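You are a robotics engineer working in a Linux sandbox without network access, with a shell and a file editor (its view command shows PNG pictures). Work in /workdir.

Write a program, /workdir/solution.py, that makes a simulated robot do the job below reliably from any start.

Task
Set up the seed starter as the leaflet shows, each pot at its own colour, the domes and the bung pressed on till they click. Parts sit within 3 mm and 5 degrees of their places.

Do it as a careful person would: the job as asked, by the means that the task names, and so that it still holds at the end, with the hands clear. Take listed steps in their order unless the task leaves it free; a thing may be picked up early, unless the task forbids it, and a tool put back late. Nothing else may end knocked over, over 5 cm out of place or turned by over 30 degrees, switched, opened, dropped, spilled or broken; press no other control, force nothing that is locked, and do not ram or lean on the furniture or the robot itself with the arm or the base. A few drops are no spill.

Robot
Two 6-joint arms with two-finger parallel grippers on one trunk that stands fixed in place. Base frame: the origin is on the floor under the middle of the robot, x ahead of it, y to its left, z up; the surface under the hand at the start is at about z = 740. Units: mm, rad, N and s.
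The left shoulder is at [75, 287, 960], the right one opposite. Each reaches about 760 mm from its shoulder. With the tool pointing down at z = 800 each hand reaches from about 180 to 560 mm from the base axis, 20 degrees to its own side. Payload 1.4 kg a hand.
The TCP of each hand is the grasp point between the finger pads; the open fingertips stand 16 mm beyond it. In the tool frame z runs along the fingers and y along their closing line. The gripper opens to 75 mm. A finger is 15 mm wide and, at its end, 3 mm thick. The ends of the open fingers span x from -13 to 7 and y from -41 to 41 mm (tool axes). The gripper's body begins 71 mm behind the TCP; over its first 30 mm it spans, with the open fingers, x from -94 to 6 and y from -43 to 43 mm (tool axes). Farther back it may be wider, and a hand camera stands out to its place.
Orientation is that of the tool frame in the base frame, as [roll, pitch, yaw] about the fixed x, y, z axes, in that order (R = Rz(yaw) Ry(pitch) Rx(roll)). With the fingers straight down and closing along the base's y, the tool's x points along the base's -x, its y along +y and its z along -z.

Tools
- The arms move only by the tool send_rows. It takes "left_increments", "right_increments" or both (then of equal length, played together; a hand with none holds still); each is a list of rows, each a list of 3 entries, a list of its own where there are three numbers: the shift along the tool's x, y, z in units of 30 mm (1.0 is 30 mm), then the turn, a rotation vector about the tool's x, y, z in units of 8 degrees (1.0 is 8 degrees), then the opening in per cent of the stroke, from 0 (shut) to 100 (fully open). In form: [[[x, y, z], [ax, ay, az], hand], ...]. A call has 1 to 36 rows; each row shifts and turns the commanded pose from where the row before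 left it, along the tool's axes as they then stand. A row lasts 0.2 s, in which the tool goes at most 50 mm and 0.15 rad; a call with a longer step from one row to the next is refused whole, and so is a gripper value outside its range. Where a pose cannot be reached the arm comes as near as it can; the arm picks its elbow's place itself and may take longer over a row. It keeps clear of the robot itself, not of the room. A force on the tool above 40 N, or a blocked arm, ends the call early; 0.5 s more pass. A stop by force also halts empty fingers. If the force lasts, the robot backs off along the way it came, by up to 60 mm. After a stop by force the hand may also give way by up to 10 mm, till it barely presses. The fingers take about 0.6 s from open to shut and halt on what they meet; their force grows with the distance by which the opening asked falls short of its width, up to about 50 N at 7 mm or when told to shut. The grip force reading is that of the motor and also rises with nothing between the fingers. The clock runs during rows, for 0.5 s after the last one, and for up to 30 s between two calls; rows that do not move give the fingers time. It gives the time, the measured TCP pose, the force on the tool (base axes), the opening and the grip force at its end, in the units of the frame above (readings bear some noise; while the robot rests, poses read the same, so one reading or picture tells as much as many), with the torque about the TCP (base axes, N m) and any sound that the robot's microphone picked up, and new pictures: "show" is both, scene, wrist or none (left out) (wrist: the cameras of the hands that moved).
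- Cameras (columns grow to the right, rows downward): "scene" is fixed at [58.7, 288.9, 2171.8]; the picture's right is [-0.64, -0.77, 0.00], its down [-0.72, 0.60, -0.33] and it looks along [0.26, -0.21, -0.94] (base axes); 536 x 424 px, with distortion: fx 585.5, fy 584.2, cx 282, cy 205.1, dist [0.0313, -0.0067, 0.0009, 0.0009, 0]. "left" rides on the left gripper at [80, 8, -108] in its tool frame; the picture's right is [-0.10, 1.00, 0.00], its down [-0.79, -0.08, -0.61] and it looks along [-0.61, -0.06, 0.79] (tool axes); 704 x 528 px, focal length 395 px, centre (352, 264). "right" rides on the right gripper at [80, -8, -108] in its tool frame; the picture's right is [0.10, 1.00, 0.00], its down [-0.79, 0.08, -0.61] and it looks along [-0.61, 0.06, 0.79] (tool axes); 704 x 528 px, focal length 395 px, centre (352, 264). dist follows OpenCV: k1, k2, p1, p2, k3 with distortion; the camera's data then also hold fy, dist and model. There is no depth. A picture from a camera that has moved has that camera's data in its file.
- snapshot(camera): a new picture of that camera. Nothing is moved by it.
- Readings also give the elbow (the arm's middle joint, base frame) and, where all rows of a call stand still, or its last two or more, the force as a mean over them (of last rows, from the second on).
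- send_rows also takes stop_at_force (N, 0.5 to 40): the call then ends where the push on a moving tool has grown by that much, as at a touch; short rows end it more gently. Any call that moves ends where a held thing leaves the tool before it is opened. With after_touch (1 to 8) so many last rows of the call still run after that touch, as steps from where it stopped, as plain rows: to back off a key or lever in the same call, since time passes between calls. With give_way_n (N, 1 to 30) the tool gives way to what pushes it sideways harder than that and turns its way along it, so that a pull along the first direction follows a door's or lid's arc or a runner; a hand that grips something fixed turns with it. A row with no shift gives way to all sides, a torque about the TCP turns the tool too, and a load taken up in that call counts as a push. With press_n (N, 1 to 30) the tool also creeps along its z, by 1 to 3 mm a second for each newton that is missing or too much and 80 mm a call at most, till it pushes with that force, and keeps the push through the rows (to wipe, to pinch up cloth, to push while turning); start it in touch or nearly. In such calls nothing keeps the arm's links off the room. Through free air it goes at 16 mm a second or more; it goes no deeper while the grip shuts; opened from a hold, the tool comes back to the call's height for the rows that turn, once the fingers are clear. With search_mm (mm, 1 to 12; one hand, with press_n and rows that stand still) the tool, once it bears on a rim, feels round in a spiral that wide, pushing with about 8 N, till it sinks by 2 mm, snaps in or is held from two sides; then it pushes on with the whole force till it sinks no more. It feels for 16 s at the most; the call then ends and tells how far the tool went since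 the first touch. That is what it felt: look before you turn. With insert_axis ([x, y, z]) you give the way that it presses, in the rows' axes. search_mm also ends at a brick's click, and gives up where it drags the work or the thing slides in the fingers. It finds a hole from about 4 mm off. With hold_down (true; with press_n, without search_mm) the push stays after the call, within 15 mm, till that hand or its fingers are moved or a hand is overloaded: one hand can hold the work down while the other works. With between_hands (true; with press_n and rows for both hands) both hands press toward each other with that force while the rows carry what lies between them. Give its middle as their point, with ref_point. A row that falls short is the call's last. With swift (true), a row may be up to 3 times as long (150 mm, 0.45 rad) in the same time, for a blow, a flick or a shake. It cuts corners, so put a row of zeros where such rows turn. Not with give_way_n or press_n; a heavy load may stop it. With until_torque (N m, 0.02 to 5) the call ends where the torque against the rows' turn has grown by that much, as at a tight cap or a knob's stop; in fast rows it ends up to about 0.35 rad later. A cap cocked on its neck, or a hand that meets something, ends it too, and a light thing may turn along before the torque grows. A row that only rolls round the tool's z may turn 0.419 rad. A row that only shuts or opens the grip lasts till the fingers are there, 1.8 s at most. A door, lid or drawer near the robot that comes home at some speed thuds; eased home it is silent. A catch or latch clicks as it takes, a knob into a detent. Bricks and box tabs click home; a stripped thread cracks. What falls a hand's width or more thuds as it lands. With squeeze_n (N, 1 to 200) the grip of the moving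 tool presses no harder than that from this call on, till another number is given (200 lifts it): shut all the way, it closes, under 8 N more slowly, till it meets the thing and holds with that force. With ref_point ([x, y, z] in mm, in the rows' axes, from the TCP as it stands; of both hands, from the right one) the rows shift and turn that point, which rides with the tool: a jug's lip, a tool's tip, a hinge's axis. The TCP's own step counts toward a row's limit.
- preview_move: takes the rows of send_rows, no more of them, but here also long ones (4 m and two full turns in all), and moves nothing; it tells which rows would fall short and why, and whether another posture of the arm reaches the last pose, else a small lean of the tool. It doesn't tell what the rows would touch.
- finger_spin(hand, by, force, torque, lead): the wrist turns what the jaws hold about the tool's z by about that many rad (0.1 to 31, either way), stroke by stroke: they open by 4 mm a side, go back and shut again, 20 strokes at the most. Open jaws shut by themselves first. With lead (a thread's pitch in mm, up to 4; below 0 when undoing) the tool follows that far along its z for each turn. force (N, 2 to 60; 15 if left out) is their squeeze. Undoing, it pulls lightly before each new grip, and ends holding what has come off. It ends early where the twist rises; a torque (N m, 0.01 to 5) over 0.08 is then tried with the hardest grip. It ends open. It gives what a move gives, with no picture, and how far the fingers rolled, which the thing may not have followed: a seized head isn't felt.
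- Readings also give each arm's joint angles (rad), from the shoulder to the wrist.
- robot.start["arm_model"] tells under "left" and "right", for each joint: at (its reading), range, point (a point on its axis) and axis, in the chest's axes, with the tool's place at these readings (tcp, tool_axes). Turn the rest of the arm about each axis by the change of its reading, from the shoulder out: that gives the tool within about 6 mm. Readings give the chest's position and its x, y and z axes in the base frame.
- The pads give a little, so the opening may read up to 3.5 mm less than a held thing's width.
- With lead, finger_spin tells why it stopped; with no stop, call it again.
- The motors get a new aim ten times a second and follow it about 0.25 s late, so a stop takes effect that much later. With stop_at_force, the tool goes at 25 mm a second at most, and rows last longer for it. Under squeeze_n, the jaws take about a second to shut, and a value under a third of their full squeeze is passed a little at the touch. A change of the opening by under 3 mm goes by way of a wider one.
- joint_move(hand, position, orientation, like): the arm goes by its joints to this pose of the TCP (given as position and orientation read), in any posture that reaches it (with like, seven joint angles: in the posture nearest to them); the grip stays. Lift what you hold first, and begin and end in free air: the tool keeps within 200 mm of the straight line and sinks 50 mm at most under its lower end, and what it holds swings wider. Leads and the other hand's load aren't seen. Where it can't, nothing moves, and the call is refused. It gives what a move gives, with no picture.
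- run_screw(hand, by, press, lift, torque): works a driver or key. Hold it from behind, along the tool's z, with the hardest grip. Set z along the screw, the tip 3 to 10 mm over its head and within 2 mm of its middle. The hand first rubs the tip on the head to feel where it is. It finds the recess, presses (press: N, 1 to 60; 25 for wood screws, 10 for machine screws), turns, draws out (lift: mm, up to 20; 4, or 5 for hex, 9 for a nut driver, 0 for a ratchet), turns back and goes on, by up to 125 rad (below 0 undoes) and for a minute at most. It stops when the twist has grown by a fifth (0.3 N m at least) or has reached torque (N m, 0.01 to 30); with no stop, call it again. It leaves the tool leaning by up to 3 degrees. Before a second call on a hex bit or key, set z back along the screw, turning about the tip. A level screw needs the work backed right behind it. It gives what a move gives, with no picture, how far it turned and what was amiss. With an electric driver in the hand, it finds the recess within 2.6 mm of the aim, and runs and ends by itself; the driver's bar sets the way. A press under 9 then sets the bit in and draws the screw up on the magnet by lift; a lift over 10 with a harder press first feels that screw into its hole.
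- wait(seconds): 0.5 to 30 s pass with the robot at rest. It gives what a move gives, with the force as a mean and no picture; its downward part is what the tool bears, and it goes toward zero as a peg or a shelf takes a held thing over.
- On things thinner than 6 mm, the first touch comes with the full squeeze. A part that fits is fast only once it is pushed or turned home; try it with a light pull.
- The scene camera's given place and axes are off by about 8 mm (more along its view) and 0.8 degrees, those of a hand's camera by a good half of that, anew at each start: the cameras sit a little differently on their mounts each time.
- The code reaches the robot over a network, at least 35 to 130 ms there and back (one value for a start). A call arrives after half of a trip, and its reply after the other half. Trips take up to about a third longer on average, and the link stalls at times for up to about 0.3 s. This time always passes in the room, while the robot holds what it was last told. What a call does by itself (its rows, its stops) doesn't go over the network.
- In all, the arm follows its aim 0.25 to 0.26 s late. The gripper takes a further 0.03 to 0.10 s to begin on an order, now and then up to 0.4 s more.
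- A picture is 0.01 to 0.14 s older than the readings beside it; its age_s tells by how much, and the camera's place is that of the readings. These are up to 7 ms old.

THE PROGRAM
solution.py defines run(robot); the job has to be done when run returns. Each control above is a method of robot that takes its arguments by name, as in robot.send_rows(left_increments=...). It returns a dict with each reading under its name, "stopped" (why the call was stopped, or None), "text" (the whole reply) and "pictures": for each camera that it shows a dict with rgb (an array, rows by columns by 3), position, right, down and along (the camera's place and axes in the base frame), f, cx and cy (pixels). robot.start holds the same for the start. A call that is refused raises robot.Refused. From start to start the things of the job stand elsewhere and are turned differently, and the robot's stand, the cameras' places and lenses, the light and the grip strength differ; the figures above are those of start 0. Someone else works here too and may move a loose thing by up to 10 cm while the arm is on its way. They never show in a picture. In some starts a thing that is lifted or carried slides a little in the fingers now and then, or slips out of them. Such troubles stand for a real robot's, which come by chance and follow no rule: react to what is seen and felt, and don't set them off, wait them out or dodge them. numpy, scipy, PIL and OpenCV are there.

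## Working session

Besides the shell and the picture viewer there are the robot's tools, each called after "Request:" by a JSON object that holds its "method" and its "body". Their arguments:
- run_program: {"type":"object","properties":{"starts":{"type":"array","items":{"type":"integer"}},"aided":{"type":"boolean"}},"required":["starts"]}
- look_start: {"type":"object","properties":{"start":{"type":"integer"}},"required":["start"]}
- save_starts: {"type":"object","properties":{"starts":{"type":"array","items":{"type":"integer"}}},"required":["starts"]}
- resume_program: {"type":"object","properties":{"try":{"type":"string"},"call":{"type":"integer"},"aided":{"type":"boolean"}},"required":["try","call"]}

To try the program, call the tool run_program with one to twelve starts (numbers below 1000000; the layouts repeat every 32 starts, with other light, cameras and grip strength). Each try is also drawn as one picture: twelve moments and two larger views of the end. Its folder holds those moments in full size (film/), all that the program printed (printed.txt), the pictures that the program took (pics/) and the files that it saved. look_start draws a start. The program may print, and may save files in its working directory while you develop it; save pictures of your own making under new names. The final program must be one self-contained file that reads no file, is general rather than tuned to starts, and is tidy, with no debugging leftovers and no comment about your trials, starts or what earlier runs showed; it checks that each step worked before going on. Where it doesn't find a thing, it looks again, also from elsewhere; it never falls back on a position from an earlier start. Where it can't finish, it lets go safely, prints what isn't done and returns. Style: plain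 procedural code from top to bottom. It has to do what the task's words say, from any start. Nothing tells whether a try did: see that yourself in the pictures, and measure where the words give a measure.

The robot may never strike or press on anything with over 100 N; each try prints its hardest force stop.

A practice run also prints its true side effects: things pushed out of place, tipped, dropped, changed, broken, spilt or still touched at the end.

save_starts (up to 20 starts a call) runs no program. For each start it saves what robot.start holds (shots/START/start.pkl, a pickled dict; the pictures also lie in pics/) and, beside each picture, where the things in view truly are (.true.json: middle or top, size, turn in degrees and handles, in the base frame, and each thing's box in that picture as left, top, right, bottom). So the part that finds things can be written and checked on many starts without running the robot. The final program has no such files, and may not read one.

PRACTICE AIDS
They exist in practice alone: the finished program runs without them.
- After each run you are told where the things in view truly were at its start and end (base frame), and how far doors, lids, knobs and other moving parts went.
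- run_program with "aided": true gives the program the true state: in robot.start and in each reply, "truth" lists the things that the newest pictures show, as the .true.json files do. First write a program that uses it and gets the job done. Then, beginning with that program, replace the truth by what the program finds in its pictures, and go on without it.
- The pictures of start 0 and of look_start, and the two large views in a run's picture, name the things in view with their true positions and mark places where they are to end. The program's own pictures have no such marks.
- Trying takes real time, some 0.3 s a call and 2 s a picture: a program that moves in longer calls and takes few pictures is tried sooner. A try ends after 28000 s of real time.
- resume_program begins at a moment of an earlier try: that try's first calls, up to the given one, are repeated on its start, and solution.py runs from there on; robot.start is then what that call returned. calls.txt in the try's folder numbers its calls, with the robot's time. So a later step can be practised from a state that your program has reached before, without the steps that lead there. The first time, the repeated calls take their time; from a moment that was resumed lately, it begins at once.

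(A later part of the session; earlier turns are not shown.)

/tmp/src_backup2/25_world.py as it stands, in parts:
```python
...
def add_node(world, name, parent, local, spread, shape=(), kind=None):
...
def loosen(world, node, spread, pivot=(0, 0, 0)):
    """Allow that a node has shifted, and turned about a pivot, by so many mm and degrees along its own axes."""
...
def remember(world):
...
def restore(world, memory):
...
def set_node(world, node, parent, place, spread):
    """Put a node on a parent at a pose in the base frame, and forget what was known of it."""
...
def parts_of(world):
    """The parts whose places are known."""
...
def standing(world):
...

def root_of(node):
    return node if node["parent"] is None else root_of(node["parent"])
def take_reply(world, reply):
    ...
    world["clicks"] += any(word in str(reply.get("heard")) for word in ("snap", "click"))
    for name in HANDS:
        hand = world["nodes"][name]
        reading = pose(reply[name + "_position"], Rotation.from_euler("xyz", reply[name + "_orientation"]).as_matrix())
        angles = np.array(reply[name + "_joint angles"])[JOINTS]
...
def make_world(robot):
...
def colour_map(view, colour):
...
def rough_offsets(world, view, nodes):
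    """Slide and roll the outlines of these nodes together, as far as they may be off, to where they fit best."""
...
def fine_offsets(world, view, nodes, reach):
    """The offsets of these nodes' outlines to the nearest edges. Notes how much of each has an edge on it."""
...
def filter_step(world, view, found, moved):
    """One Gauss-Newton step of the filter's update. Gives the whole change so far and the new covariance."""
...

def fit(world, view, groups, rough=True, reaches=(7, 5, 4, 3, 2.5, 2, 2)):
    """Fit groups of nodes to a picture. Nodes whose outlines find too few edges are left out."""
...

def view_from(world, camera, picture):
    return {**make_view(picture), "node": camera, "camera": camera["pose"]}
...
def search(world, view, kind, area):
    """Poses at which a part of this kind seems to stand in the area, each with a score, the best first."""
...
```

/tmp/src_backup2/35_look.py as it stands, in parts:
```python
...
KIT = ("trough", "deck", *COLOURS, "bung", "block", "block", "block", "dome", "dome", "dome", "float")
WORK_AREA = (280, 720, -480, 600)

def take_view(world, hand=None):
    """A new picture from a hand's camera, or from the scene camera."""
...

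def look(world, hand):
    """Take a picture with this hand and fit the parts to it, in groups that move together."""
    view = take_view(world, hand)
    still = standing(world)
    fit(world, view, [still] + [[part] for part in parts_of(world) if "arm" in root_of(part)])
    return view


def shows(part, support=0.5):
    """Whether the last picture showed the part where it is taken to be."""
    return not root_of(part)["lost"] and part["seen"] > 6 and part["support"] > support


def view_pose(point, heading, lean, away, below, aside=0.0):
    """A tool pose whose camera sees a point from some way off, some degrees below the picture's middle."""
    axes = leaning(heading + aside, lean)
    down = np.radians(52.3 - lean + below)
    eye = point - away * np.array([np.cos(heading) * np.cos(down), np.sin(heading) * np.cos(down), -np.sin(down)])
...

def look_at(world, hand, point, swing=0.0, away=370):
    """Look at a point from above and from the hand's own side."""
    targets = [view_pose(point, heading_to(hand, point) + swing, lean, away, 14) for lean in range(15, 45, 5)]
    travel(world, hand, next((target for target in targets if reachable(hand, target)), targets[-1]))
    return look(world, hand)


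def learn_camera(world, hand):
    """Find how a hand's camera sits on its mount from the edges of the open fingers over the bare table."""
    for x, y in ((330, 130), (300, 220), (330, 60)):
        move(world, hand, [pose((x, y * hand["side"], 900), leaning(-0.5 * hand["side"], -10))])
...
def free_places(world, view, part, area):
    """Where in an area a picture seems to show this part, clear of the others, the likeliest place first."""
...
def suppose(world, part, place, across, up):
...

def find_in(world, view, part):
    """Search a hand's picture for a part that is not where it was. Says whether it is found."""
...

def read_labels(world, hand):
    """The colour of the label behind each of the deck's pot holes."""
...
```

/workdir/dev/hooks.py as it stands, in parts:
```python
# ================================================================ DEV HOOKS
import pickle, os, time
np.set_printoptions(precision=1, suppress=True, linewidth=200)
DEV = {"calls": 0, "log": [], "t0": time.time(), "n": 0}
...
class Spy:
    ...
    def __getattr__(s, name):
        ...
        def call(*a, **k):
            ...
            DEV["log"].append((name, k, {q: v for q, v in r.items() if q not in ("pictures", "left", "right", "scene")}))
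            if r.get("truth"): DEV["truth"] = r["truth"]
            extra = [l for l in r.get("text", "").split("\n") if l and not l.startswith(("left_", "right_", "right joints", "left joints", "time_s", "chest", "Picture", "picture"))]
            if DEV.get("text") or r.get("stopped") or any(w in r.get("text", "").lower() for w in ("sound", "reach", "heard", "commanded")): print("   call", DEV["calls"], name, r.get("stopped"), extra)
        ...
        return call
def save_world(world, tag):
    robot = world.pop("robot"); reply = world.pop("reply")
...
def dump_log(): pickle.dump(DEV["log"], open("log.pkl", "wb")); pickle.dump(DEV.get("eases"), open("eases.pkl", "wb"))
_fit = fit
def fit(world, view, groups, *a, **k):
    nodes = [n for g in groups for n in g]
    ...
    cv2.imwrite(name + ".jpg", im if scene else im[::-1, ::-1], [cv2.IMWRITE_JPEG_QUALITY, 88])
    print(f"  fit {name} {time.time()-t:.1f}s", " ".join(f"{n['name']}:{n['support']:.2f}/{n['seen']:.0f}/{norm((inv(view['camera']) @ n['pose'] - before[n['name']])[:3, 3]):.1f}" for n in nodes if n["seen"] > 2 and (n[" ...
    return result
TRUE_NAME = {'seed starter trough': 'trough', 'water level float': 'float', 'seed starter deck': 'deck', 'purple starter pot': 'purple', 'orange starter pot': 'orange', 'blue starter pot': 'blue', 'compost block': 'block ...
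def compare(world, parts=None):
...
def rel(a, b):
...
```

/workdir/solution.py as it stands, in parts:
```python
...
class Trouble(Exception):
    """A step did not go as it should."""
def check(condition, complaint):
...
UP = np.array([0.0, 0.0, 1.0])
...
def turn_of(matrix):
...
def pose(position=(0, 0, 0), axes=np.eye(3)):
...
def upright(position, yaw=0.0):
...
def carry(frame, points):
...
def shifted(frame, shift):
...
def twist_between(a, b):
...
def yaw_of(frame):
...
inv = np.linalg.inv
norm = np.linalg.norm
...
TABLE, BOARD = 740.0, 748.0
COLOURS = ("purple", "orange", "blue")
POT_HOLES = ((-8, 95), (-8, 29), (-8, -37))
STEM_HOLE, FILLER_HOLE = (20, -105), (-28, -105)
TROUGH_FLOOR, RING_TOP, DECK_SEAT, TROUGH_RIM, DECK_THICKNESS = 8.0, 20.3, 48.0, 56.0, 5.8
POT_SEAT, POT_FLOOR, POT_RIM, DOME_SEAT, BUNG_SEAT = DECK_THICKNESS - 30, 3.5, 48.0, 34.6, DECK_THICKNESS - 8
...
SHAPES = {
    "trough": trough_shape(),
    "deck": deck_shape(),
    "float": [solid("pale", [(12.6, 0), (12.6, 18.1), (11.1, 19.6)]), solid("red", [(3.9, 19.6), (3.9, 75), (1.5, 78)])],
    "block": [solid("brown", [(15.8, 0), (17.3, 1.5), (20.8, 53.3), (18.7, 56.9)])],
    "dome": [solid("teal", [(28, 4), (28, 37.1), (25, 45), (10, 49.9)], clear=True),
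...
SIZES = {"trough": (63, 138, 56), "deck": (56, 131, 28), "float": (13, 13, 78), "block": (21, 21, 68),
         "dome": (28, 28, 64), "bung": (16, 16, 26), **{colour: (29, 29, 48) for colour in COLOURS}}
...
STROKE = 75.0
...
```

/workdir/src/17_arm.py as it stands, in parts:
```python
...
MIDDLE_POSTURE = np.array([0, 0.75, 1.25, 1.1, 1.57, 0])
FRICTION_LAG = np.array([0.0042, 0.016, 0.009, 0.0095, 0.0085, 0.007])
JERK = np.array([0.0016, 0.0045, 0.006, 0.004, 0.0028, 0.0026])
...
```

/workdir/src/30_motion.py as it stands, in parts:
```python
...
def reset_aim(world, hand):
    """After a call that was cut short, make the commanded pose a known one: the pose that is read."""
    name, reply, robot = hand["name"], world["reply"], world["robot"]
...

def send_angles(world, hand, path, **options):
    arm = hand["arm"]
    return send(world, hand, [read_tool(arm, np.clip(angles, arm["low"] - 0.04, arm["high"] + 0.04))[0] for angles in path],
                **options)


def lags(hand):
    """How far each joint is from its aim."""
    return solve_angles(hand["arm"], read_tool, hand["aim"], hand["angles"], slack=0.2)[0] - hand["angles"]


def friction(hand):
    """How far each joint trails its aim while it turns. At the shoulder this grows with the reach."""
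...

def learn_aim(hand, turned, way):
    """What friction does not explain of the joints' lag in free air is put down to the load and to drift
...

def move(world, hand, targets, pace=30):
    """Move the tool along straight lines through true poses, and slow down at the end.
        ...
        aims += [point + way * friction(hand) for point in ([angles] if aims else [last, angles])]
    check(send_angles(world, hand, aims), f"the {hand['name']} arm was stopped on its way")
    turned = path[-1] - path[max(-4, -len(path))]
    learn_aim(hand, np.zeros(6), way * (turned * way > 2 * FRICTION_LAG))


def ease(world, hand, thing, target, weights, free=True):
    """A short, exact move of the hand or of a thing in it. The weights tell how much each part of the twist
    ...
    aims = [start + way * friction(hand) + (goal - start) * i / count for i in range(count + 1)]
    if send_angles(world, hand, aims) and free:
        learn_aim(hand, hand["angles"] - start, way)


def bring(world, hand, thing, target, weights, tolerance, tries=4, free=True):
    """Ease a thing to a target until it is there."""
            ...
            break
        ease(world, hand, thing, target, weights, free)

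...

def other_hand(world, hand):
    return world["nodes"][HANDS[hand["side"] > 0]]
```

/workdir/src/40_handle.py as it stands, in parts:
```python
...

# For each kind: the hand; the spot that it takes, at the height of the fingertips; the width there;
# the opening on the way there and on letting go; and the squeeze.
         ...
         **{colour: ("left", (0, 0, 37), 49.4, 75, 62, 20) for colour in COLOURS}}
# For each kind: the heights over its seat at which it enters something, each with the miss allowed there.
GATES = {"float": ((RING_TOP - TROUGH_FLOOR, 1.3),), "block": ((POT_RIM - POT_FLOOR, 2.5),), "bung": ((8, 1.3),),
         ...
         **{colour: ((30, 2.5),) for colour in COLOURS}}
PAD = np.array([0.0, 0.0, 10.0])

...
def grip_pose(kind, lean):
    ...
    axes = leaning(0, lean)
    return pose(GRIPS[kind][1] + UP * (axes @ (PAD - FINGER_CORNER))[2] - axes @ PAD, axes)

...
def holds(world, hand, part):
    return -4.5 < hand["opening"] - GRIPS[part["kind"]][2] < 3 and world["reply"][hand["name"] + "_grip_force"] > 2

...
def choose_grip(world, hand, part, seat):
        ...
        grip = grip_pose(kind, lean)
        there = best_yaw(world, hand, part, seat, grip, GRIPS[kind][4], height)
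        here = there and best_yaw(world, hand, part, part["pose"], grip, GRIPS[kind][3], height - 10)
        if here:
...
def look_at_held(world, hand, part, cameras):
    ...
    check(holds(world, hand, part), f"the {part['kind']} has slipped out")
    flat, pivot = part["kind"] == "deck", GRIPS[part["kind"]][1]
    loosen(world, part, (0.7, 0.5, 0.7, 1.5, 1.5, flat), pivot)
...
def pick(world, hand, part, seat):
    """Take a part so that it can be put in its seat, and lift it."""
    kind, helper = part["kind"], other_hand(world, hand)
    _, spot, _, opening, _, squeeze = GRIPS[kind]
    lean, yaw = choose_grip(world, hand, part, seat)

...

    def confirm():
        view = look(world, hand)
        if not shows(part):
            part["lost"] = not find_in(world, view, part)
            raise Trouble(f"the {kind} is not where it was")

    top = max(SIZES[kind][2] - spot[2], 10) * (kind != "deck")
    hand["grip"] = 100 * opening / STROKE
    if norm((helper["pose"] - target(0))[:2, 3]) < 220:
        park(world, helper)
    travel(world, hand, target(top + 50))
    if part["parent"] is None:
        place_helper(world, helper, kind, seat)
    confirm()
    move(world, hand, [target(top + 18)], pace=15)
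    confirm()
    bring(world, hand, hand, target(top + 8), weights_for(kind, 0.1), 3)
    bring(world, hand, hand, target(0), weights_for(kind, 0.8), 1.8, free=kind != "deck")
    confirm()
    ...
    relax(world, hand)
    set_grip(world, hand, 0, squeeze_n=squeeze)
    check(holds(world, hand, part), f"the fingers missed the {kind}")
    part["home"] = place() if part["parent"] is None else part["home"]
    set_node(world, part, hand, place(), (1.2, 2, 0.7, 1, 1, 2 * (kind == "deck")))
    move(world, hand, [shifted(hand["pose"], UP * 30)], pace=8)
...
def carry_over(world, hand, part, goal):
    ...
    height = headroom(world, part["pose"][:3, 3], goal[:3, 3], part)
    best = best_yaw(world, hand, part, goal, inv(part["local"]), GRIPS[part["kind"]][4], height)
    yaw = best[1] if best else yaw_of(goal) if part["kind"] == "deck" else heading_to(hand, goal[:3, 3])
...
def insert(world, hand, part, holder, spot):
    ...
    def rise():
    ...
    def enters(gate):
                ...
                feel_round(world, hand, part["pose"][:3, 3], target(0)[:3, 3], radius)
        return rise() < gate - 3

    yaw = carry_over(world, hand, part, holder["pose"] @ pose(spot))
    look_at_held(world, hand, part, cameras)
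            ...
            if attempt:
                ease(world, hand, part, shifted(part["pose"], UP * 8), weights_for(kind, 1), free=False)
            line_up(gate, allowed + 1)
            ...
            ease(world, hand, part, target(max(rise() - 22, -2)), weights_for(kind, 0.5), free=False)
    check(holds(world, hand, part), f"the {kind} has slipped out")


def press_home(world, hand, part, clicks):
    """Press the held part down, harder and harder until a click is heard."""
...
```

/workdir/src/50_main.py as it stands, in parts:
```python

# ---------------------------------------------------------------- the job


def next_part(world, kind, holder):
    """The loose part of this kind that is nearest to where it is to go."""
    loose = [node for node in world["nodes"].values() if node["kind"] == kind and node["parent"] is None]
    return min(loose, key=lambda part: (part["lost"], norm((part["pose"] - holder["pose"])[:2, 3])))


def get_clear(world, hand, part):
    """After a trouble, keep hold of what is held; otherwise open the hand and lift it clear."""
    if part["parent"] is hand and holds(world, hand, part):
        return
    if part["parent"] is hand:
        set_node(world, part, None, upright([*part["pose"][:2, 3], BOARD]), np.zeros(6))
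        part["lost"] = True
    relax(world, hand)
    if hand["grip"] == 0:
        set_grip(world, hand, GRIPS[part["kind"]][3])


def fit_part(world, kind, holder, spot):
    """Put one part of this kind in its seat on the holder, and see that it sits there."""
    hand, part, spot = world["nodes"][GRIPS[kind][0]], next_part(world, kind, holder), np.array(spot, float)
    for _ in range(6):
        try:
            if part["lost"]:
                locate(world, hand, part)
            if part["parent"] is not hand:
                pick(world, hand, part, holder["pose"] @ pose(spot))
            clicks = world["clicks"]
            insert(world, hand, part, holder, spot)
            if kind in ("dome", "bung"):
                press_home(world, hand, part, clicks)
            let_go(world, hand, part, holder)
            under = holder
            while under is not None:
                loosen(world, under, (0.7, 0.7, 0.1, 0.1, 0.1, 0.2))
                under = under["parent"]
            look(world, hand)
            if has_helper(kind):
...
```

```bash
cd /workdir; rm -rf /tmp/src_backup3; cp -r src /tmp/src_backup3; python3 - <<'E'
import re
def sub(f,a,b):
    s=open(f).read(); assert s.count(a)==1,(f,a,s.count(a)); open(f,'w').write(s.replace(a,b))
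def between(f,a,b,new):
    s=open(f).read(); i=s.index(a); j=s.index(b,i) if b else len(s); open(f,'w').write(s[:i]+new+s[j:])
# ---- fit
between('src/25_world.py','def fit(world','def view_from','''def refine(world, view, nodes, first=(), reaches=(7, 5, 4, 3, 2.5, 2, 2)):
    """Draw the nodes' outlines onto a picture's edges, leaving out nodes that find too few.
    Gives how much outline ends on an edge."""
    moved, covariance = filter_step(world, view, dict(first), np.zeros(len(world["cov"])))
    used = nodes
    for i, reach in enumerate(reaches):
        found = fine_offsets(world, view, used, reach)
        used = [node for node in used if node["seen"] > 2 and (i < 3 or node["support"] > 0.3)]
        moved, covariance = filter_step(world, view, {node["name"]: found[node["name"]] for node in used}, moved)
    world["cov"] = covariance
    fine_offsets(world, view, nodes, 2)
    return sum(node["seen"] * node["support"] for node in nodes)


def fit(world, view, groups):
    """Fit groups of nodes to a picture: from where they are taken to be, or else from a rough search."""
    nodes = [node for group in groups for node in group]
    before = remember(world)
    score = refine(world, view, nodes)
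    if any(sum(node["seen"] * (node["support"] - 0.75) for node in group) < 0 for group in groups):
        plain = remember(world)
        restore(world, before)
        rough = [entry for group in groups if group for entry in rough_offsets(world, view, group).items()]
        if refine(world, view, nodes, rough) < 1.04 * score:
            restore(world, plain)
    view["camera"] = view["node"]["pose"]


''')
sub('src/25_world.py','''    for name in HANDS:
        world["nodes"][name]["aim"] = world["nodes"][name]["reading"]
''','')
sub('src/25_world.py','''def root_of(node):''','''def loose(world):
    """The parts that are neither held nor fitted."""
    return [node for node in world["nodes"].values() if node["kind"] and node["parent"] is None]


def held_by(world, hand):
    return next((part for part in parts_of(world) if part["parent"] is hand), None)


def root_of(node):''')
# ---- motion
f='src/30_motion.py'
sub(f,'"""After a call that was cut short, make the commanded pose a known one: the pose that is read."""','"""Make the commanded pose a known one: the pose that is read."""')
between(f,'def send_angles','def friction','''def send_angles(world, hand, path, **options):
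    """Send the joints along a path, with as much lift as keeps the arm from sagging under its load."""
    arm, part = hand["arm"], held_by(world, hand)
    load = 1.45 if part and part["kind"] == "deck" else 0.45
    path = np.array(path) + load * read_tool(arm, path[-1])[1][2] / STIFFNESS
    return send(world, hand, [read_tool(arm, angles)[0] for angles in np.clip(path, arm["low"] - 0.04, arm["high"] + 0.04)],
                **options)


''')
between(f,'def learn_aim','def move','')
sub(f,'''    turned = path[-1] - path[max(-4, -len(path))]
    learn_aim(hand, np.zeros(6), way * (turned * way > 2 * FRICTION_LAG))
''','')
sub(f,'def ease(world, hand, thing, target, weights, free=True):','def ease(world, hand, thing, target, weights):')
sub(f,'''    if send_angles(world, hand, aims) and free:
        learn_aim(hand, hand["angles"] - start, way)
''','''    send_angles(world, hand, aims)
''')
sub(f,'tolerance, tries=4, free=True):','tolerance, tries=4):')
sub(f,'ease(world, hand, thing, target, weights, free)','ease(world, hand, thing, target, weights)')
sub('src/17_arm.py','FRICTION_LAG = np.array([0.0042, 0.016, 0.009, 0.0095, 0.0085, 0.007])','FRICTION_LAG = np.array([0.0042, 0.0165, 0.0095, 0.009, 0.0095, 0.0075])')
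E
python3 - <<'E'
import pickle,numpy as np
s=pickle.load(open('/workdir/shots/0/start.pkl','rb'))
for h in ('left','right'):
    m=s['arm_model'][h]
    print(np.round(m['range'],2).tolist()); print(np.round(m['point'],0).tolist()); print(np.round(m['axis'],2).tolist()); print(m['tcp'])
E
```

```text
[[-2.58, 3.02], [-1.54, 2.06], [0.0, 0.0], [0.03, 3.05], [-1.54, 1.54], [0.03, 3.11], [-2.06, 2.06]]
[[60.0, 300.0, -41.0], [75.0, 287.0, 0.0], [75.0, 287.0, 0.0], [110.0, 257.0, 260.0], [299.0, 96.0, 302.0], [330.0, 70.0, 228.0], [300.0, 95.0, 193.0]]
[[0.0, 0.0, -1.0], [0.65, 0.76, 0.0], [0.0, 0.0, 0.0], [0.65, 0.76, 0.0], [0.65, 0.76, 0.0], [0.76, -0.65, 0.01], [0.0, 0.01, 1.0]]
[255.1, 93.5, 62.0]
[[-2.58, 3.02], [-1.54, 2.06], [0.0, 0.0], [0.03, 3.05], [-1.54, 1.54], [0.03, 3.11], [-2.06, 2.06]]
[[60.0, -300.0, -41.0], [76.0, -312.0, 0.0], [76.0, -312.0, 0.0], [93.0, -326.0, 263.0], [290.0, -478.0, 306.0], [321.0, -503.0, 232.0], [290.0, -479.0, 196.0]]
[[0.0, 0.0, 1.0], [0.61, 0.79, 0.0], [0.0, 0.0, 0.0], [0.61, 0.79, 0.0], [0.61, 0.79, 0.0], [-0.79, 0.61, -0.01], [0.01, -0.01, -1.0]]
[247.3, -479.9, 64.9]
```

```bash
cd /workdir; cat > /tmp/ed.py <<'E'
def sub(f,a,b):
    s=open(f).read(); assert s.count(a)==1,(f,a,s.count(a)); open(f,'w').write(s.replace(a,b))
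def between(f,a,b,new):
    s=open(f).read(); i=s.index(a); j=s.index(b,i) if b else len(s); open(f,'w').write(s[:i]+new+s[j:])
E
python3 - <<'E'
exec(open('/tmp/ed.py').read())
f='src/35_look.py'
sub(f,'WORK_AREA = (280, 720, -480, 600)','WORK_AREA = (310, 730, -470, 570)')
between(f,'def look(world','def view_pose','''def look(world, hand):
    """Take a picture with this hand and fit the parts to it, in groups that move together.
    Loose parts that are lost, or are not where they were, are searched for."""
    view = take_view(world, hand)
    fit(world, view, [standing(world)] + [[part] for part in parts_of(world) if "arm" in root_of(part)])
    for part in loose(world):
        if part["lost"] or part["seen"] > 10 and part["support"] < 0.45:
            find_in(world, view, part)
    return view


def shows(part, support=0.5):
    """Whether the last picture showed the part where it is taken to be."""
    return not root_of(part)["lost"] and part["seen"] > 6 and part["support"] > support


''')
between(f,'def look_at(','def learn_camera','''def look_at(world, hand, point, swing=0.0, away=370):
    """Look at a point from above and from the hand's own side."""
    targets = [view_pose(point, heading_to(hand, point) + swing, lean, away, 14) for lean in range(15, 45, 5)]
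    target = next((target for target in targets if reachable(hand, target)), targets[-1])
    make_way(world, hand, target)
    travel(world, hand, target)
    return look(world, hand)


''')
between(f,'def find_in','def read_labels','''def lose(world, part):
    set_node(world, part, None, upright([*part["pose"][:2, 3], BOARD]), np.zeros(6))
    part["lost"] = True


def find_in(world, view, part):
    """Search a hand's picture for a part: near where it was or, if it is lost, everywhere."""
    memory = remember(world)
    area = WORK_AREA if part["lost"] else np.repeat(part["pose"][:2, 3], 2) + [-140, 140, -140, 140]
    for place in free_places(world, view, part, area)[:3]:
        suppose(world, part, place, 10, 5)
        refine(world, view, [part])
        if shows(part, 0.62) and abs(part["pose"][2, 3] - (TABLE + BOARD) / 2) < 12:
            return
        restore(world, memory)


def search_spots(world, part, spots):
    """Look at these spots (x, y, swing of the view) until a lost part is found."""
    for x, y, swing in spots:
        if part["lost"]:
            point = np.clip([x, y, BOARD + 20], [380, -400, 0], [660, 500, 1000])
            look_at(world, nearer_hand(world, point), point, swing)


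def locate(world, part):
    """Find a lost part: where it was, from several sides; where the scene camera hints; or all over the table."""
    search_spots(world, part, [(*part["pose"][:2, 3], swing) for swing in (0, 0.45, -0.45)])
    if part["lost"]:
        for name in HANDS:
            park(world, world["nodes"][name])
        hints = free_places(world, take_view(world), part, WORK_AREA)[:2]
        search_spots(world, part, [(*place[:2, 3], 0) for place in hints])
        search_spots(world, part, [(x, y, 0) for y in (450, 250, 70, -130, -330) for x in (420, 600)])
    check(not part["lost"], f"the {part['kind']} is not to be found")


def survey(world):
    """Find the parts roughly in the scene camera's picture, then closely with each hand's camera."""
    view = take_view(world)
    for i, kind in enumerate(KIT):
        name = f"{kind} {KIT[:i + 1].count(kind)}" if KIT.count(kind) > 1 else kind
        part = add_node(world, name, None, upright((500, 0, BOARD)), np.zeros(6), SHAPES[kind], kind)
        part["lost"] = True
        for place in free_places(world, view, part, WORK_AREA)[:1]:
            suppose(world, part, place, 50, 0.3)
    refine(world, view, parts_of(world), reaches=(3, 2.5, 2, 2, 2))
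    unseen = loose(world)
    for name in HANDS:
        hand = world["nodes"][name]
        for y in (40 + 280 * hand["side"], 50 + 60 * hand["side"]):
            look_at(world, hand, np.array([520, y, BOARD + 20]))
            unseen = [part for part in unseen if not shows(part)]
        park(world, hand)
    for part in unseen:
        lose(world, part)
    for part in unseen:
        locate(world, part)


''')
between(f,'def read_labels',None,'''def read_labels(world):
    """The colour of the label behind each of the deck's pot holes."""
    deck = world["nodes"]["deck"]
    for swing in (0, 0.4, -0.4, 0.2):
        point = carry(deck["pose"], [0, 29, 15])
        view = look_at(world, nearer_hand(world, point), point, swing, 330)
        if not shows(deck):
            lose(world, deck)
            locate(world, deck)
            continue
        view["camera"], order = view["node"]["pose"], []
        for _, y in POT_HOLES:
            points = carry(deck["pose"], [[45, y + across, z] for across in range(-22, 23, 4) for z in (11, 14, 20, 23)])
            shares = {colour: sample(colour_map(view, colour), project(view, points[None])[0]).mean() for colour in COLOURS}
            order += [colour for colour in COLOURS if shares[colour] > max(0.1, 0.7 * sum(shares.values()))]
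        if sorted(order) == sorted(COLOURS):
            return order
    raise Trouble("the deck's labels cannot be read")
''')
sub('src/25_world.py','''            restore(world, plain)
    view["camera"] = view["node"]["pose"]
''','''            restore(world, plain)
''')
f='src/30_motion.py'
between(f,'def other_hand',None,'''def make_way(world, hand, target):
    """Park the other hand if it is near where this one is going."""
    if norm((other_hand(world, hand)["pose"] - target)[:2, 3]) < 220:
        park(world, other_hand(world, hand))


def other_hand(world, hand):
    return world["nodes"][HANDS[hand["side"] > 0]]


def nearer_hand(world, point):
    """The hand on whose side of the trough a point lies."""
    return world["nodes"]["left" if point[1] > world["nodes"]["trough"]["pose"][1, 3] else "right"]
''')
f='src/40_handle.py'
between(f,'# For each kind: the hand;','# For each kind: the heights','''# For each kind: the spot that is taken, at the height of the fingertips; the width there;
# the opening on the way there and on letting go; and the squeeze.
GRIPS = {kind: dict(zip(("spot", "width", "approach", "release", "squeeze"), values)) for kind, values in {
    "float": ((0, 0, 45), 7.8, 50, 30, 25), "deck": ((-8, -4, 0.3), 19, 42, 36, 200), "block": ((0, 0, 46.5), 41.6, 70, 58, 6),
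    "dome": ((0, 0, 51.5), 15.6, 50, 40, 200), "bung": ((0, 0, 12.5), 23.2, 55, 36, 200),
    **{colour: ((0, 0, 37), 49.4, 75, 62, 20) for colour in COLOURS}}.items()}
''')
s=open(f).read()
for a,b in (('GRIPS[kind][1]','GRIPS[kind]["spot"]'),('GRIPS[part["kind"]][1]','GRIPS[part["kind"]]["spot"]'),('GRIPS[part["kind"]][2]','GRIPS[part["kind"]]["width"]'),('GRIPS[kind][3]','GRIPS[kind]["approach"]'),('GRIPS[kind][4]','GRIPS[kind]["release"]'),('GRIPS[part["kind"]][4]','GRIPS[part["kind"]]["release"]'),(', free=kind != "deck"',''),(', free=False','')):
    s=s.replace(a,b)
open(f,'w').write(s)
sub(f,'PAD = np.array','CLICKING = ("dome", "bung")\nPAD = np.array')
sub(f,'''    kind, helper = part["kind"], other_hand(world, hand)
    _, spot, _, opening, _, squeeze = GRIPS[kind]
''','''    kind, grip = part["kind"], GRIPS[part["kind"]]
''')
between(f,'    def confirm():','    confirm()\n    move','''    def confirm():
        before = part["pose"]
        look(world, hand)
        if not shows(part):
            lose(world, part)
        check(shows(part) and distance(upright(before[:3, 3]), upright(part["pose"][:3, 3])) < 15,
              f"the {kind} is not where it was")

    top = max(SIZES[kind][2] - grip["spot"][2], 10) * (kind != "deck")
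    hand["grip"] = 100 * grip["approach"] / STROKE
    make_way(world, hand, target(0))
    travel(world, hand, target(top + 50))
    if part["parent"] is None:
        place_helper(world, other_hand(world, hand), kind, seat)
''')
sub(f,'squeeze_n=squeeze','squeeze_n=grip["squeeze"]')
sub(f,'''    part["home"] = place() if part["parent"] is None else part["home"]
''','''    part.update(home=place() if part["parent"] is None else part["home"], clicks=world["clicks"])
''')
sub(f,'''        return rise() < gate - 3

''','''        return rise() < gate - 3 or kind == "bung"

''')
between(f,'''    check(holds(world, hand, part), f"the {kind} has slipped out")


def press_home''',None,'''    if kind in CLICKING:
        press_home(world, hand, part)
    else:
        look_at_held(world, hand, part, cameras)
        check(seat_miss(part, holder, spot) < 5.5, f"the {kind} is not down in its seat")


def press_home(world, hand, part):
    """Press the held part down, harder and harder until a click is heard."""
    force = 0
    while force < 22 and (world["clicks"] == part["clicks"] or not force):
        check(holds(world, hand, part), f"the {part['kind']} has slipped out")
        press(world, hand, part["pose"][:3, 3], force, force + 4)
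        force += 4
    press(world, hand, part["pose"][:3, 3], force, 0)
    check(world["clicks"] > part["clicks"], f"the {part['kind']} did not click")


def let_go(world, hand, part, holder, spot):
    """Open the fingers on a part that stands at a spot on the holder, and lift them clear of it."""
    kind = part["kind"]
    place = holder["pose"] @ pose(spot)
    relax(world, hand)
    set_grip(world, hand, GRIPS[kind]["release"])
    set_node(world, part, holder, place if kind == "deck" else upright(place[:3, 3], yaw_of(part["pose"])),
             (1.5, 1.5, 2, 2, 2, kind == "deck"))
    ease(world, hand, hand, shifted(hand["pose"], UP * 20), weights_for(kind, 0.3))
    move(world, hand, [shifted(hand["pose"], UP * 25)], pace=15)


def seat_miss(part, holder, spot):
    """How far the part's foot is from its seat, at the worst corner."""
    offset = inv(holder["pose"] @ pose(spot)) @ part["pose"]
    corners = np.array(list(product((-1, 1), (-1, 1), (0,)))) * SIZES[part["kind"]]
    wanted = corners if part["kind"] == "deck" else carry(upright((0, 0, 0), yaw_of(offset)), corners)
    return norm(carry(offset, corners) - wanted, axis=1).max()


def check_seated(world, hand, part, holder, spot):
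    """Look whether a part that was let go sits in its seat: with this hand, with the other, then from farther off."""
    for i, camera in enumerate([hand, other_hand(world, hand)] * has_helper(part["kind"]) + [hand] * 2):
        if i > 1 or i and camera is hand:
            loosen(world, part, (3, 3, 5, 5, 5, 2 * (part["kind"] == "deck")))
            look_at(world, hand, part["pose"][:3, 3] + UP * 30, 0.3 * (-1) ** i, 300)
        else:
            look(world, camera)
        if shows(part, 0.55) and seat_miss(part, holder, spot) < 4.5:
            return
    raise Trouble(f"the {part['kind']} does not sit right")
''')
open('src/50_main.py','w').write('''

# ---------------------------------------------------------------- the job


def next_part(world, kind, holder):
    """The loose part of this kind that is nearest to where it is to go."""
    return min((part for part in loose(world) if part["kind"] == kind),
               key=lambda part: (part["lost"], norm((part["pose"] - holder["pose"])[:2, 3])))


def get_clear(world, hand, part):
    """After a trouble, keep hold of what is held; otherwise open the hand."""
    if part["parent"] is hand and holds(world, hand, part):
        return
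    if part["parent"] is hand:
        lose(world, part)
    relax(world, hand)
    if hand["grip"] == 0:
        set_grip(world, hand, GRIPS[part["kind"]]["approach"])


def fit_part(world, kind, holder, spot):
    """Put one part of this kind in its seat on the holder, and see that it sits there."""
    part, spot = next_part(world, kind, holder), np.array(spot, float)
    hand = nearer_hand(world, part["pose"][:3, 3])
    for _ in range(7):
        try:
            if part["lost"]:
                locate(world, part)
            if part["parent"] is not hand:
                hand = nearer_hand(world, part["pose"][:3, 3])
                pick(world, hand, part, holder["pose"] @ pose(spot))
            insert(world, hand, part, holder, spot)
            let_go(world, hand, part, holder, spot)
            under = holder
            while under is not None:
                loosen(world, under, (0.7, 0.7, 0.1, 0.1, 0.1, 0.2))
                under = under["parent"]
            if kind not in CLICKING:
                check_seated(world, hand, part, holder, spot)
            return
        except (Trouble, world["robot"].Refused) as trouble:
            print(f"Trying again: {trouble}.")
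            get_clear(world, hand, part)
    raise Trouble(f"the {kind} could not be put in")


def put_back(world, hand, part):
    """Set a held part down where it was taken from."""
    yaw = carry_over(world, hand, part, part["home"])
    place = upright(part["home"][:3, 3], yaw)
    move(world, hand, [shifted(place, UP * 10) @ inv(part["local"])], pace=12)
    lower(world, hand, part["pose"][:3, 3], (part["pose"] - place)[2, 3] + 3)
    let_go(world, hand, part, {"pose": np.eye(4), "parent": None}, place[:3, 3])


def withdraw(world, hand):
    """Leave a hand empty and clear of everything."""
    part = held_by(world, hand)
    for step in [lambda: put_back(world, hand, part)] * bool(part) + [lambda: park(world, hand)] * 2:
        try:
            step()
        except (Trouble, world["robot"].Refused) as trouble:
            print(f"While withdrawing: {trouble}.")


def run(robot):
    world = make_world(robot)
    nodes, to_do = world["nodes"], ["float", "deck", "pots", "blocks", "domes", "bung"]
    try:
        for name in HANDS:
            reset_aim(world, nodes[name])
            learn_camera(world, nodes[name])
            park(world, nodes[name])
        survey(world)
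        colours = read_labels(world)
        steps = {"float": [("float", "trough", (*STEM_HOLE, TROUGH_FLOOR))],
                 "deck": [("deck", "trough", (0, 0, DECK_SEAT))],
                 "pots": [(colour, "deck", (*hole, POT_SEAT)) for colour, hole in zip(colours, POT_HOLES)],
                 "blocks": [("block", colour, (0, 0, POT_FLOOR)) for colour in colours],
                 "domes": [("dome", colour, (0, 0, DOME_SEAT)) for colour in colours],
                 "bung": [("bung", "deck", (*FILLER_HOLE, BUNG_SEAT))]}
        while to_do:
            for kind, holder, spot in steps[to_do[0]]:
                fit_part(world, kind, nodes[holder], spot)
            to_do.pop(0)
        print("The seed starter is set up.")
    except (Trouble, robot.Refused) as trouble:
        print(f"Stopped: {trouble}. Not done: {', '.join(to_do)}.")
    for name in HANDS:
        withdraw(world, nodes[name])
''')
sub('src/40_handle.py','''def let_go(world, hand, part, holder, spot):
    """Open the fingers on a part that stands at a spot on the holder, and lift them clear of it."""
    kind = part["kind"]
    place = holder["pose"] @ pose(spot)
''','''def let_go(world, hand, part, holder, place):
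    """Open the fingers on a part that stands at a place, and lift them clear of it."""
    kind = part["kind"]
''')
sub('src/50_main.py','let_go(world, hand, part, holder, spot)','let_go(world, hand, part, holder, holder["pose"] @ pose(spot))')
sub('src/50_main.py','let_go(world, hand, part, {"pose": np.eye(4), "parent": None}, place[:3, 3])','let_go(world, hand, part, None, place)')
E
cat > dev/trace.py <<'E'


def state(world, hand):
    r = world["reply"]; n = hand["name"]
    return f"F {r[n+'_force']} open {r[n+'_opening']} gf {r[n+'_grip_force']} elb {hand['angles'][2]:.2f}"
def _tw(t): return f"{t[:3]} {np.degrees(t[3:])}"
_ease, _move, _press, _choose, _set_grip, _fit_part, _look_at_held, _seat_miss, _run, _survey, _insert, _find_in = ease, move, press, choose_grip, set_grip, fit_part, look_at_held, seat_miss, run, survey, insert, find_in
_send_angles = send_angles
def lags(hand): return solve_angles(hand["arm"], read_tool, hand["aim"], hand["angles"], slack=0.2)[0] - hand["angles"]
def send_angles(world, hand, path, **k):
    DEV["path"] = path; return _send_angles(world, hand, path, **k)
def ease(world, hand, thing, target, weights):
    q = hand["angles"].copy(); b = twist_between(target, thing["pose"]); DEV["path"] = None; w = friction(hand); l0 = lags(hand); _ease(world, hand, thing, target, weights)
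    if DEV["path"] is None: return
    DEV.setdefault("eases", []).append(dict(hand=hand["name"], thing=thing["name"], q0=q, q1=hand["angles"].copy(), path=np.array(DEV["path"]), w=w, l0=l0, l1=lags(hand), J=hand["model"][1], before=b, after=twist_between(target, thing["pose"]), by=sys._getframe(1).f_code.co_name))
    print(f" {DEV['calls']} ease {thing['name']} {b[:3]} -> {_tw(twist_between(target, thing['pose']))} {''.join('+' if d > .0015 else '-' if d < -.0015 else '.' for d in hand['angles'] - q)} F {world['reply'][hand['name']+'_force']}")
def move(world, hand, targets, *a, **k):
    r = _move(world, hand, targets, *a, **k)
    print(f" {DEV['calls']} move {hand['name']} {targets[-1][:3,3].round()} err {_tw(twist_between(targets[-1], hand['pose']))} elb {hand['angles'][2]:.2f}"); return r
def press(world, hand, point, a, b):
    r = _press(world, hand, point, a, b); print(f" {DEV['calls']} press {b} z {hand['pose'][2,3]:.1f}", state(world, hand)); return r
def choose_grip(world, hand, part, seat):
    t = time.time(); r = _choose(world, hand, part, seat); print(f" grip {part['name']} {hand['name']} lean {r[0]} yaw {r[1]:.2f} {time.time()-t:.1f}s"); return r
def set_grip(world, hand, opening, **k):
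    z = hand["pose"][2, 3]; r = _set_grip(world, hand, opening, **k); print(f" {DEV['calls']} set_grip {opening}", state(world, hand), f"dz {hand['pose'][2, 3] - z:.1f}"); return r
def look_at_held(world, hand, part, cameras):
    before = part["local"].copy(); _look_at_held(world, hand, part, cameras); d = inv(before) @ part["local"]; s = GRIPS[part['kind']]["spot"]
    m = carry(d, s) - s; a = np.degrees(turn_of(d[:3,:3]))
    print(f"  held {part['name']} change {m} {a} open {hand['opening']}", "SLID" if norm(m) > 2.5 or norm(a) > 4 else "")
def seat_miss(part, holder, spot):
    r = _seat_miss(part, holder, spot); print(f"  seat miss {r:.1f}", part["name"], rel(part, holder["pose"] @ pose(spot)), f"{part['support']:.2f}/{part['seen']:.0f}"); compare(DEV["world"], [part, holder]); return r
def find_in(world, view, part):
    t = time.time(); b = part["pose"][:3, 3], part["lost"], round(part["support"], 2), round(part["seen"]); _find_in(world, view, part)
    print(f"  find_in {part['name']} {time.time()-t:.1f}s", *b, "->", part["pose"][:3, 3], part["lost"], f"{part['support']:.2f}", "FOUND" if norm(b[0] - part["pose"][:3, 3]) > 0.01 else "")
def survey(world):
    DEV["world"] = world; _survey(world); compare(world)
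def insert(world, hand, part, holder, spot):
    save_world(world, "held%d" % DEV["calls"]); _insert(world, hand, part, holder, spot)
def fit_part(world, kind, holder, spot):
    DEV["world"] = world; print("=====", kind, "on", holder["name"]); save_world(world, "at%d" % DEV["calls"]); _fit_part(world, kind, holder, spot)
def run(robot):
    try: _run(Spy(robot))
    finally: dump_log(); print("real time %.0f" % (time.time() - DEV["t0"]))
_lower, _feel_round = lower, feel_round
def lower(world, hand, point, depth):
    q = hand["angles"].copy(); p = point.copy(); _lower(world, hand, point, depth)
    print(f" {DEV['calls']} lower {depth:.1f} moved {held_by(world, hand)['pose'][:3,3] - p} dq {(hand['angles'] - q) * 1000} F {world['reply'][hand['name']+'_force']}")
def feel_round(world, hand, point, centre, radius):
    p = point.copy(); _feel_round(world, hand, point, centre, radius)
    print(f" {DEV['calls']} feel {radius} {p - centre} -> {held_by(world, hand)['pose'][:3,3] - centre} F {world['reply'][hand['name']+'_force']}")
E
python3 - <<'E'
exec(open('/tmp/ed.py').read())
f='/workdir/dev/hooks.py'
sub(f,'import pickle, os, time','''import pickle, os, time, sys, builtins
_OUT = open("trace.txt", "a", buffering=1)
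def print(*a):
    builtins.print(*a, file=_OUT)
    if str(a[0]).startswith(("Trying", "Stopped", "The seed", "While", "real time", "TRUTH")): builtins.print(DEV["calls"], *a)''')
sub(f,'''            if r.get("truth"): DEV["truth"] = r["truth"]
''','''            if r.get("truth"): DEV["truth"] = r["truth"]; watch_truth()
''')
sub(f,'def save_world','''def watch_truth():
    w = DEV.get("world")
    if not w: return
    T = DEV["truth"]; T = T.get("things", T) if isinstance(T, dict) else T
    for t in T:
        k = TRUE_NAME.get(t["name"])
        if not k: continue
        d = min([norm(carry(p["pose"], [0, 0, SIZES[k][2] / 2]) - t["centre"]) for p in parts_of(w) if p["kind"] == k] + [999])
        held = any(p["kind"] == k and "arm" in root_of(p) for p in parts_of(w))
        key = (k, tuple(np.round(np.array(t["centre"]) / 8)))
        if (d > 20 or t["tilt"] > 15) and not held and DEV["calls"] > 22 and key not in DEV.setdefault("told", set()):
            DEV["told"].add(key); print("TRUTH", k, t["centre"], "tilt", t["tilt"], "yaw", t["yaw"], "off by %.0f" % d)
def save_world''')
sub(f,'''def fit(world, view, groups, *a, **k):''','''_refine = refine
def refine(*a, **k):
    DEV["refines"] = DEV.get("refines", 0) + 1; return _refine(*a, **k)
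def fit(world, view, groups, *a, **k):
    DEV["refines"] = 0''')
sub(f,'''{time.time()-t:.1f}s", " ".join''','''{time.time()-t:.1f}s{'R' * (DEV['refines'] - 1)}", " ".join''')
E
dev/build.sh dev/trace.py; python3 -m pyflakes solution.py 2>/dev/null | head; grep -n "free=\|lags(" src/*.py
```

```text
1635 solution.py
```

Request:
{"method": "run_program", "body": {"starts": [0,1], "aided": true}}

```text
start 0: the program ran to its end; ended at 782 s after 395 calls; force stops 0; side effects: none; picture: runs/028_start0/film.png
truly, at the start (base frame, mm): seed starter trough middle [559.0, 57.0, 768.0], turned -94.0 degrees; water level float middle [440.0, -189.0, 787.0], turned -92.0 degrees; seed starter deck middle [561.0, 360.0, 762.0], turned -89.0 degrees; purple starter pot middle [438.0, 268.0, 772.0], turned -89.0 degrees; compost block middle [526.0, -151.0, 782.0], turned -92.0 degrees; orange starter pot middle [436.0, 448.0, 772.0], turned -89.0 degrees; compost block middle [524.0, -236.0, 782.0], turned -42.0 degrees; blue starter pot middle [437.0, 358.0, 772.0], turned -89.0 degrees; compost block middle [521.0, -321.0, 782.0], turned 8.0 degrees; seedling dome middle [614.0, -154.0, 780.0], turned -92.0 degrees; seedling dome middle [612.0, -239.0, 780.0], turned -92.0 degrees; seedling dome middle [609.0, -324.0, 780.0], turned -92.0 degrees; filler bung middle [438.0, -279.0, 761.0], turned -92.0 degrees
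truly, at the end (base frame, mm): seed starter trough middle [559.0, 57.0, 768.0], turned -94.0 degrees; water level float middle [571.0, -50.0, 787.0], turned -74.0 degrees; seed starter deck middle [560.0, 56.0, 802.0], turned -94.0 degrees; purple starter pot middle [558.0, 152.0, 788.0], turned -100.0 degrees; compost block middle [558.0, 153.0, 802.0], turned -66.0 degrees; orange starter pot middle [554.0, 86.0, 788.0], turned -154.0 degrees; compost block middle [554.0, 87.0, 802.0], turned -44.0 degrees; blue starter pot middle [550.0, 21.0, 788.0], turned -130.0 degrees; compost block middle [550.0, 21.0, 802.0], turned 43.0 degrees; seedling dome middle [558.0, 152.0, 830.0], turned -64.0 degrees; seedling dome middle [554.0, 86.0, 830.0], turned -84.0 degrees; seedling dome middle [550.0, 21.0, 830.0], turned -55.0 degrees; filler bung middle [525.0, -46.0, 799.0], turned -67.0 degrees; orange t-shirt middle [271.0, 611.0, 751.0], its own corners (two of the hem, then the upper outer ends) [[390.0, 635.0, 753.0], [388.0, 570.0, 749.0], [302.0, 541.0, 749.0], [303.0, 684.0, 751.0]], the middle of its top edge [396.0, 614.0, 748.0], 27% lying open; seed pot board middle [509.0, 359.0, 744.0], turned -89.0 degrees; seed dome board middle [524.0, -236.0, 747.0], turned -92.0 degrees
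393 The seed starter is set up.
395 real time 841

start 1: the program ran to its end; ended at 1062 s after 515 calls; force stops 0; side effects: none; picture: runs/028_start1/film.png
truly, at the start (base frame, mm): seed starter trough middle [531.0, 50.0, 768.0], turned -89.0 degrees; water level float middle [450.0, -185.0, 787.0], turned -90.0 degrees; seed starter deck middle [571.0, 349.0, 762.0], turned -91.0 degrees; purple starter pot middle [446.0, 261.0, 772.0], turned -91.0 degrees; compost block middle [535.0, -145.0, 782.0], turned -90.0 degrees; orange starter pot middle [449.0, 441.0, 772.0], turned -91.0 degrees; compost block middle [535.0, -230.0, 782.0], turned -40.0 degrees; blue starter pot middle [447.0, 351.0, 772.0], turned -91.0 degrees; compost block middle [535.0, -315.0, 782.0], turned 10.0 degrees; seedling dome middle [623.0, -145.0, 780.0], turned -90.0 degrees; seedling dome middle [623.0, -230.0, 780.0], turned -90.0 degrees; seedling dome middle [623.0, -315.0, 780.0], turned -90.0 degrees; filler bung middle [450.0, -275.0, 761.0], turned -90.0 degrees; seed pot board middle [519.0, 350.0, 744.0], turned -91.0 degrees
truly, at the end (base frame, mm): seed starter trough middle [531.0, 50.0, 768.0], turned -89.0 degrees; water level float middle [553.0, -55.0, 787.0], turned -61.0 degrees; seed starter deck middle [531.0, 49.0, 802.0], turned -89.0 degrees; purple starter pot middle [522.0, 144.0, 788.0], turned -160.0 degrees; compost block middle [522.0, 145.0, 802.0], turned -65.0 degrees; orange starter pot middle [522.0, 78.0, 788.0], turned -151.0 degrees; compost block middle [522.0, 78.0, 802.0], turned 2.0 degrees; blue starter pot middle [523.0, 11.0, 788.0], turned -124.0 degrees; compost block middle [523.0, 11.0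, 802.0], turned 60.0 degrees; seedling dome middle [522.0, 144.0, 830.0], turned -60.0 degrees; seedling dome middle [522.0, 78.0, 830.0], turned -58.0 degrees; seedling dome middle [523.0, 11.0, 830.0], turned -45.0 degrees; filler bung middle [450.0, -275.0, 761.0], turned -90.0 degrees; orange t-shirt middle [271.0, 611.0, 751.0], its own corners (two of the hem, then the upper outer ends) [[390.0, 635.0, 753.0], [388.0, 570.0, 749.0], [302.0, 541.0, 749.0], [303.0, 684.0, 751.0]], the middle of its top edge [396.0, 614.0, 748.0], 27% lying open; seed pot board middle [519.0, 350.0, 744.0], turned -91.0 degrees; seed dome board middle [535.0, -230.0, 747.0], turned -90.0 degrees
385 Trying again: the fingers missed the bung.
406 Trying again: the fingers missed the bung.
427 Trying again: the fingers missed the bung.
448 Trying again: the fingers missed the bung.
469 Trying again: the fingers missed the bung.
490 Trying again: the fingers missed the bung.
511 Trying again: the fingers missed the bung.
513 Stopped: the bung could not be put in. Not done: bung.
515 real time 902
```

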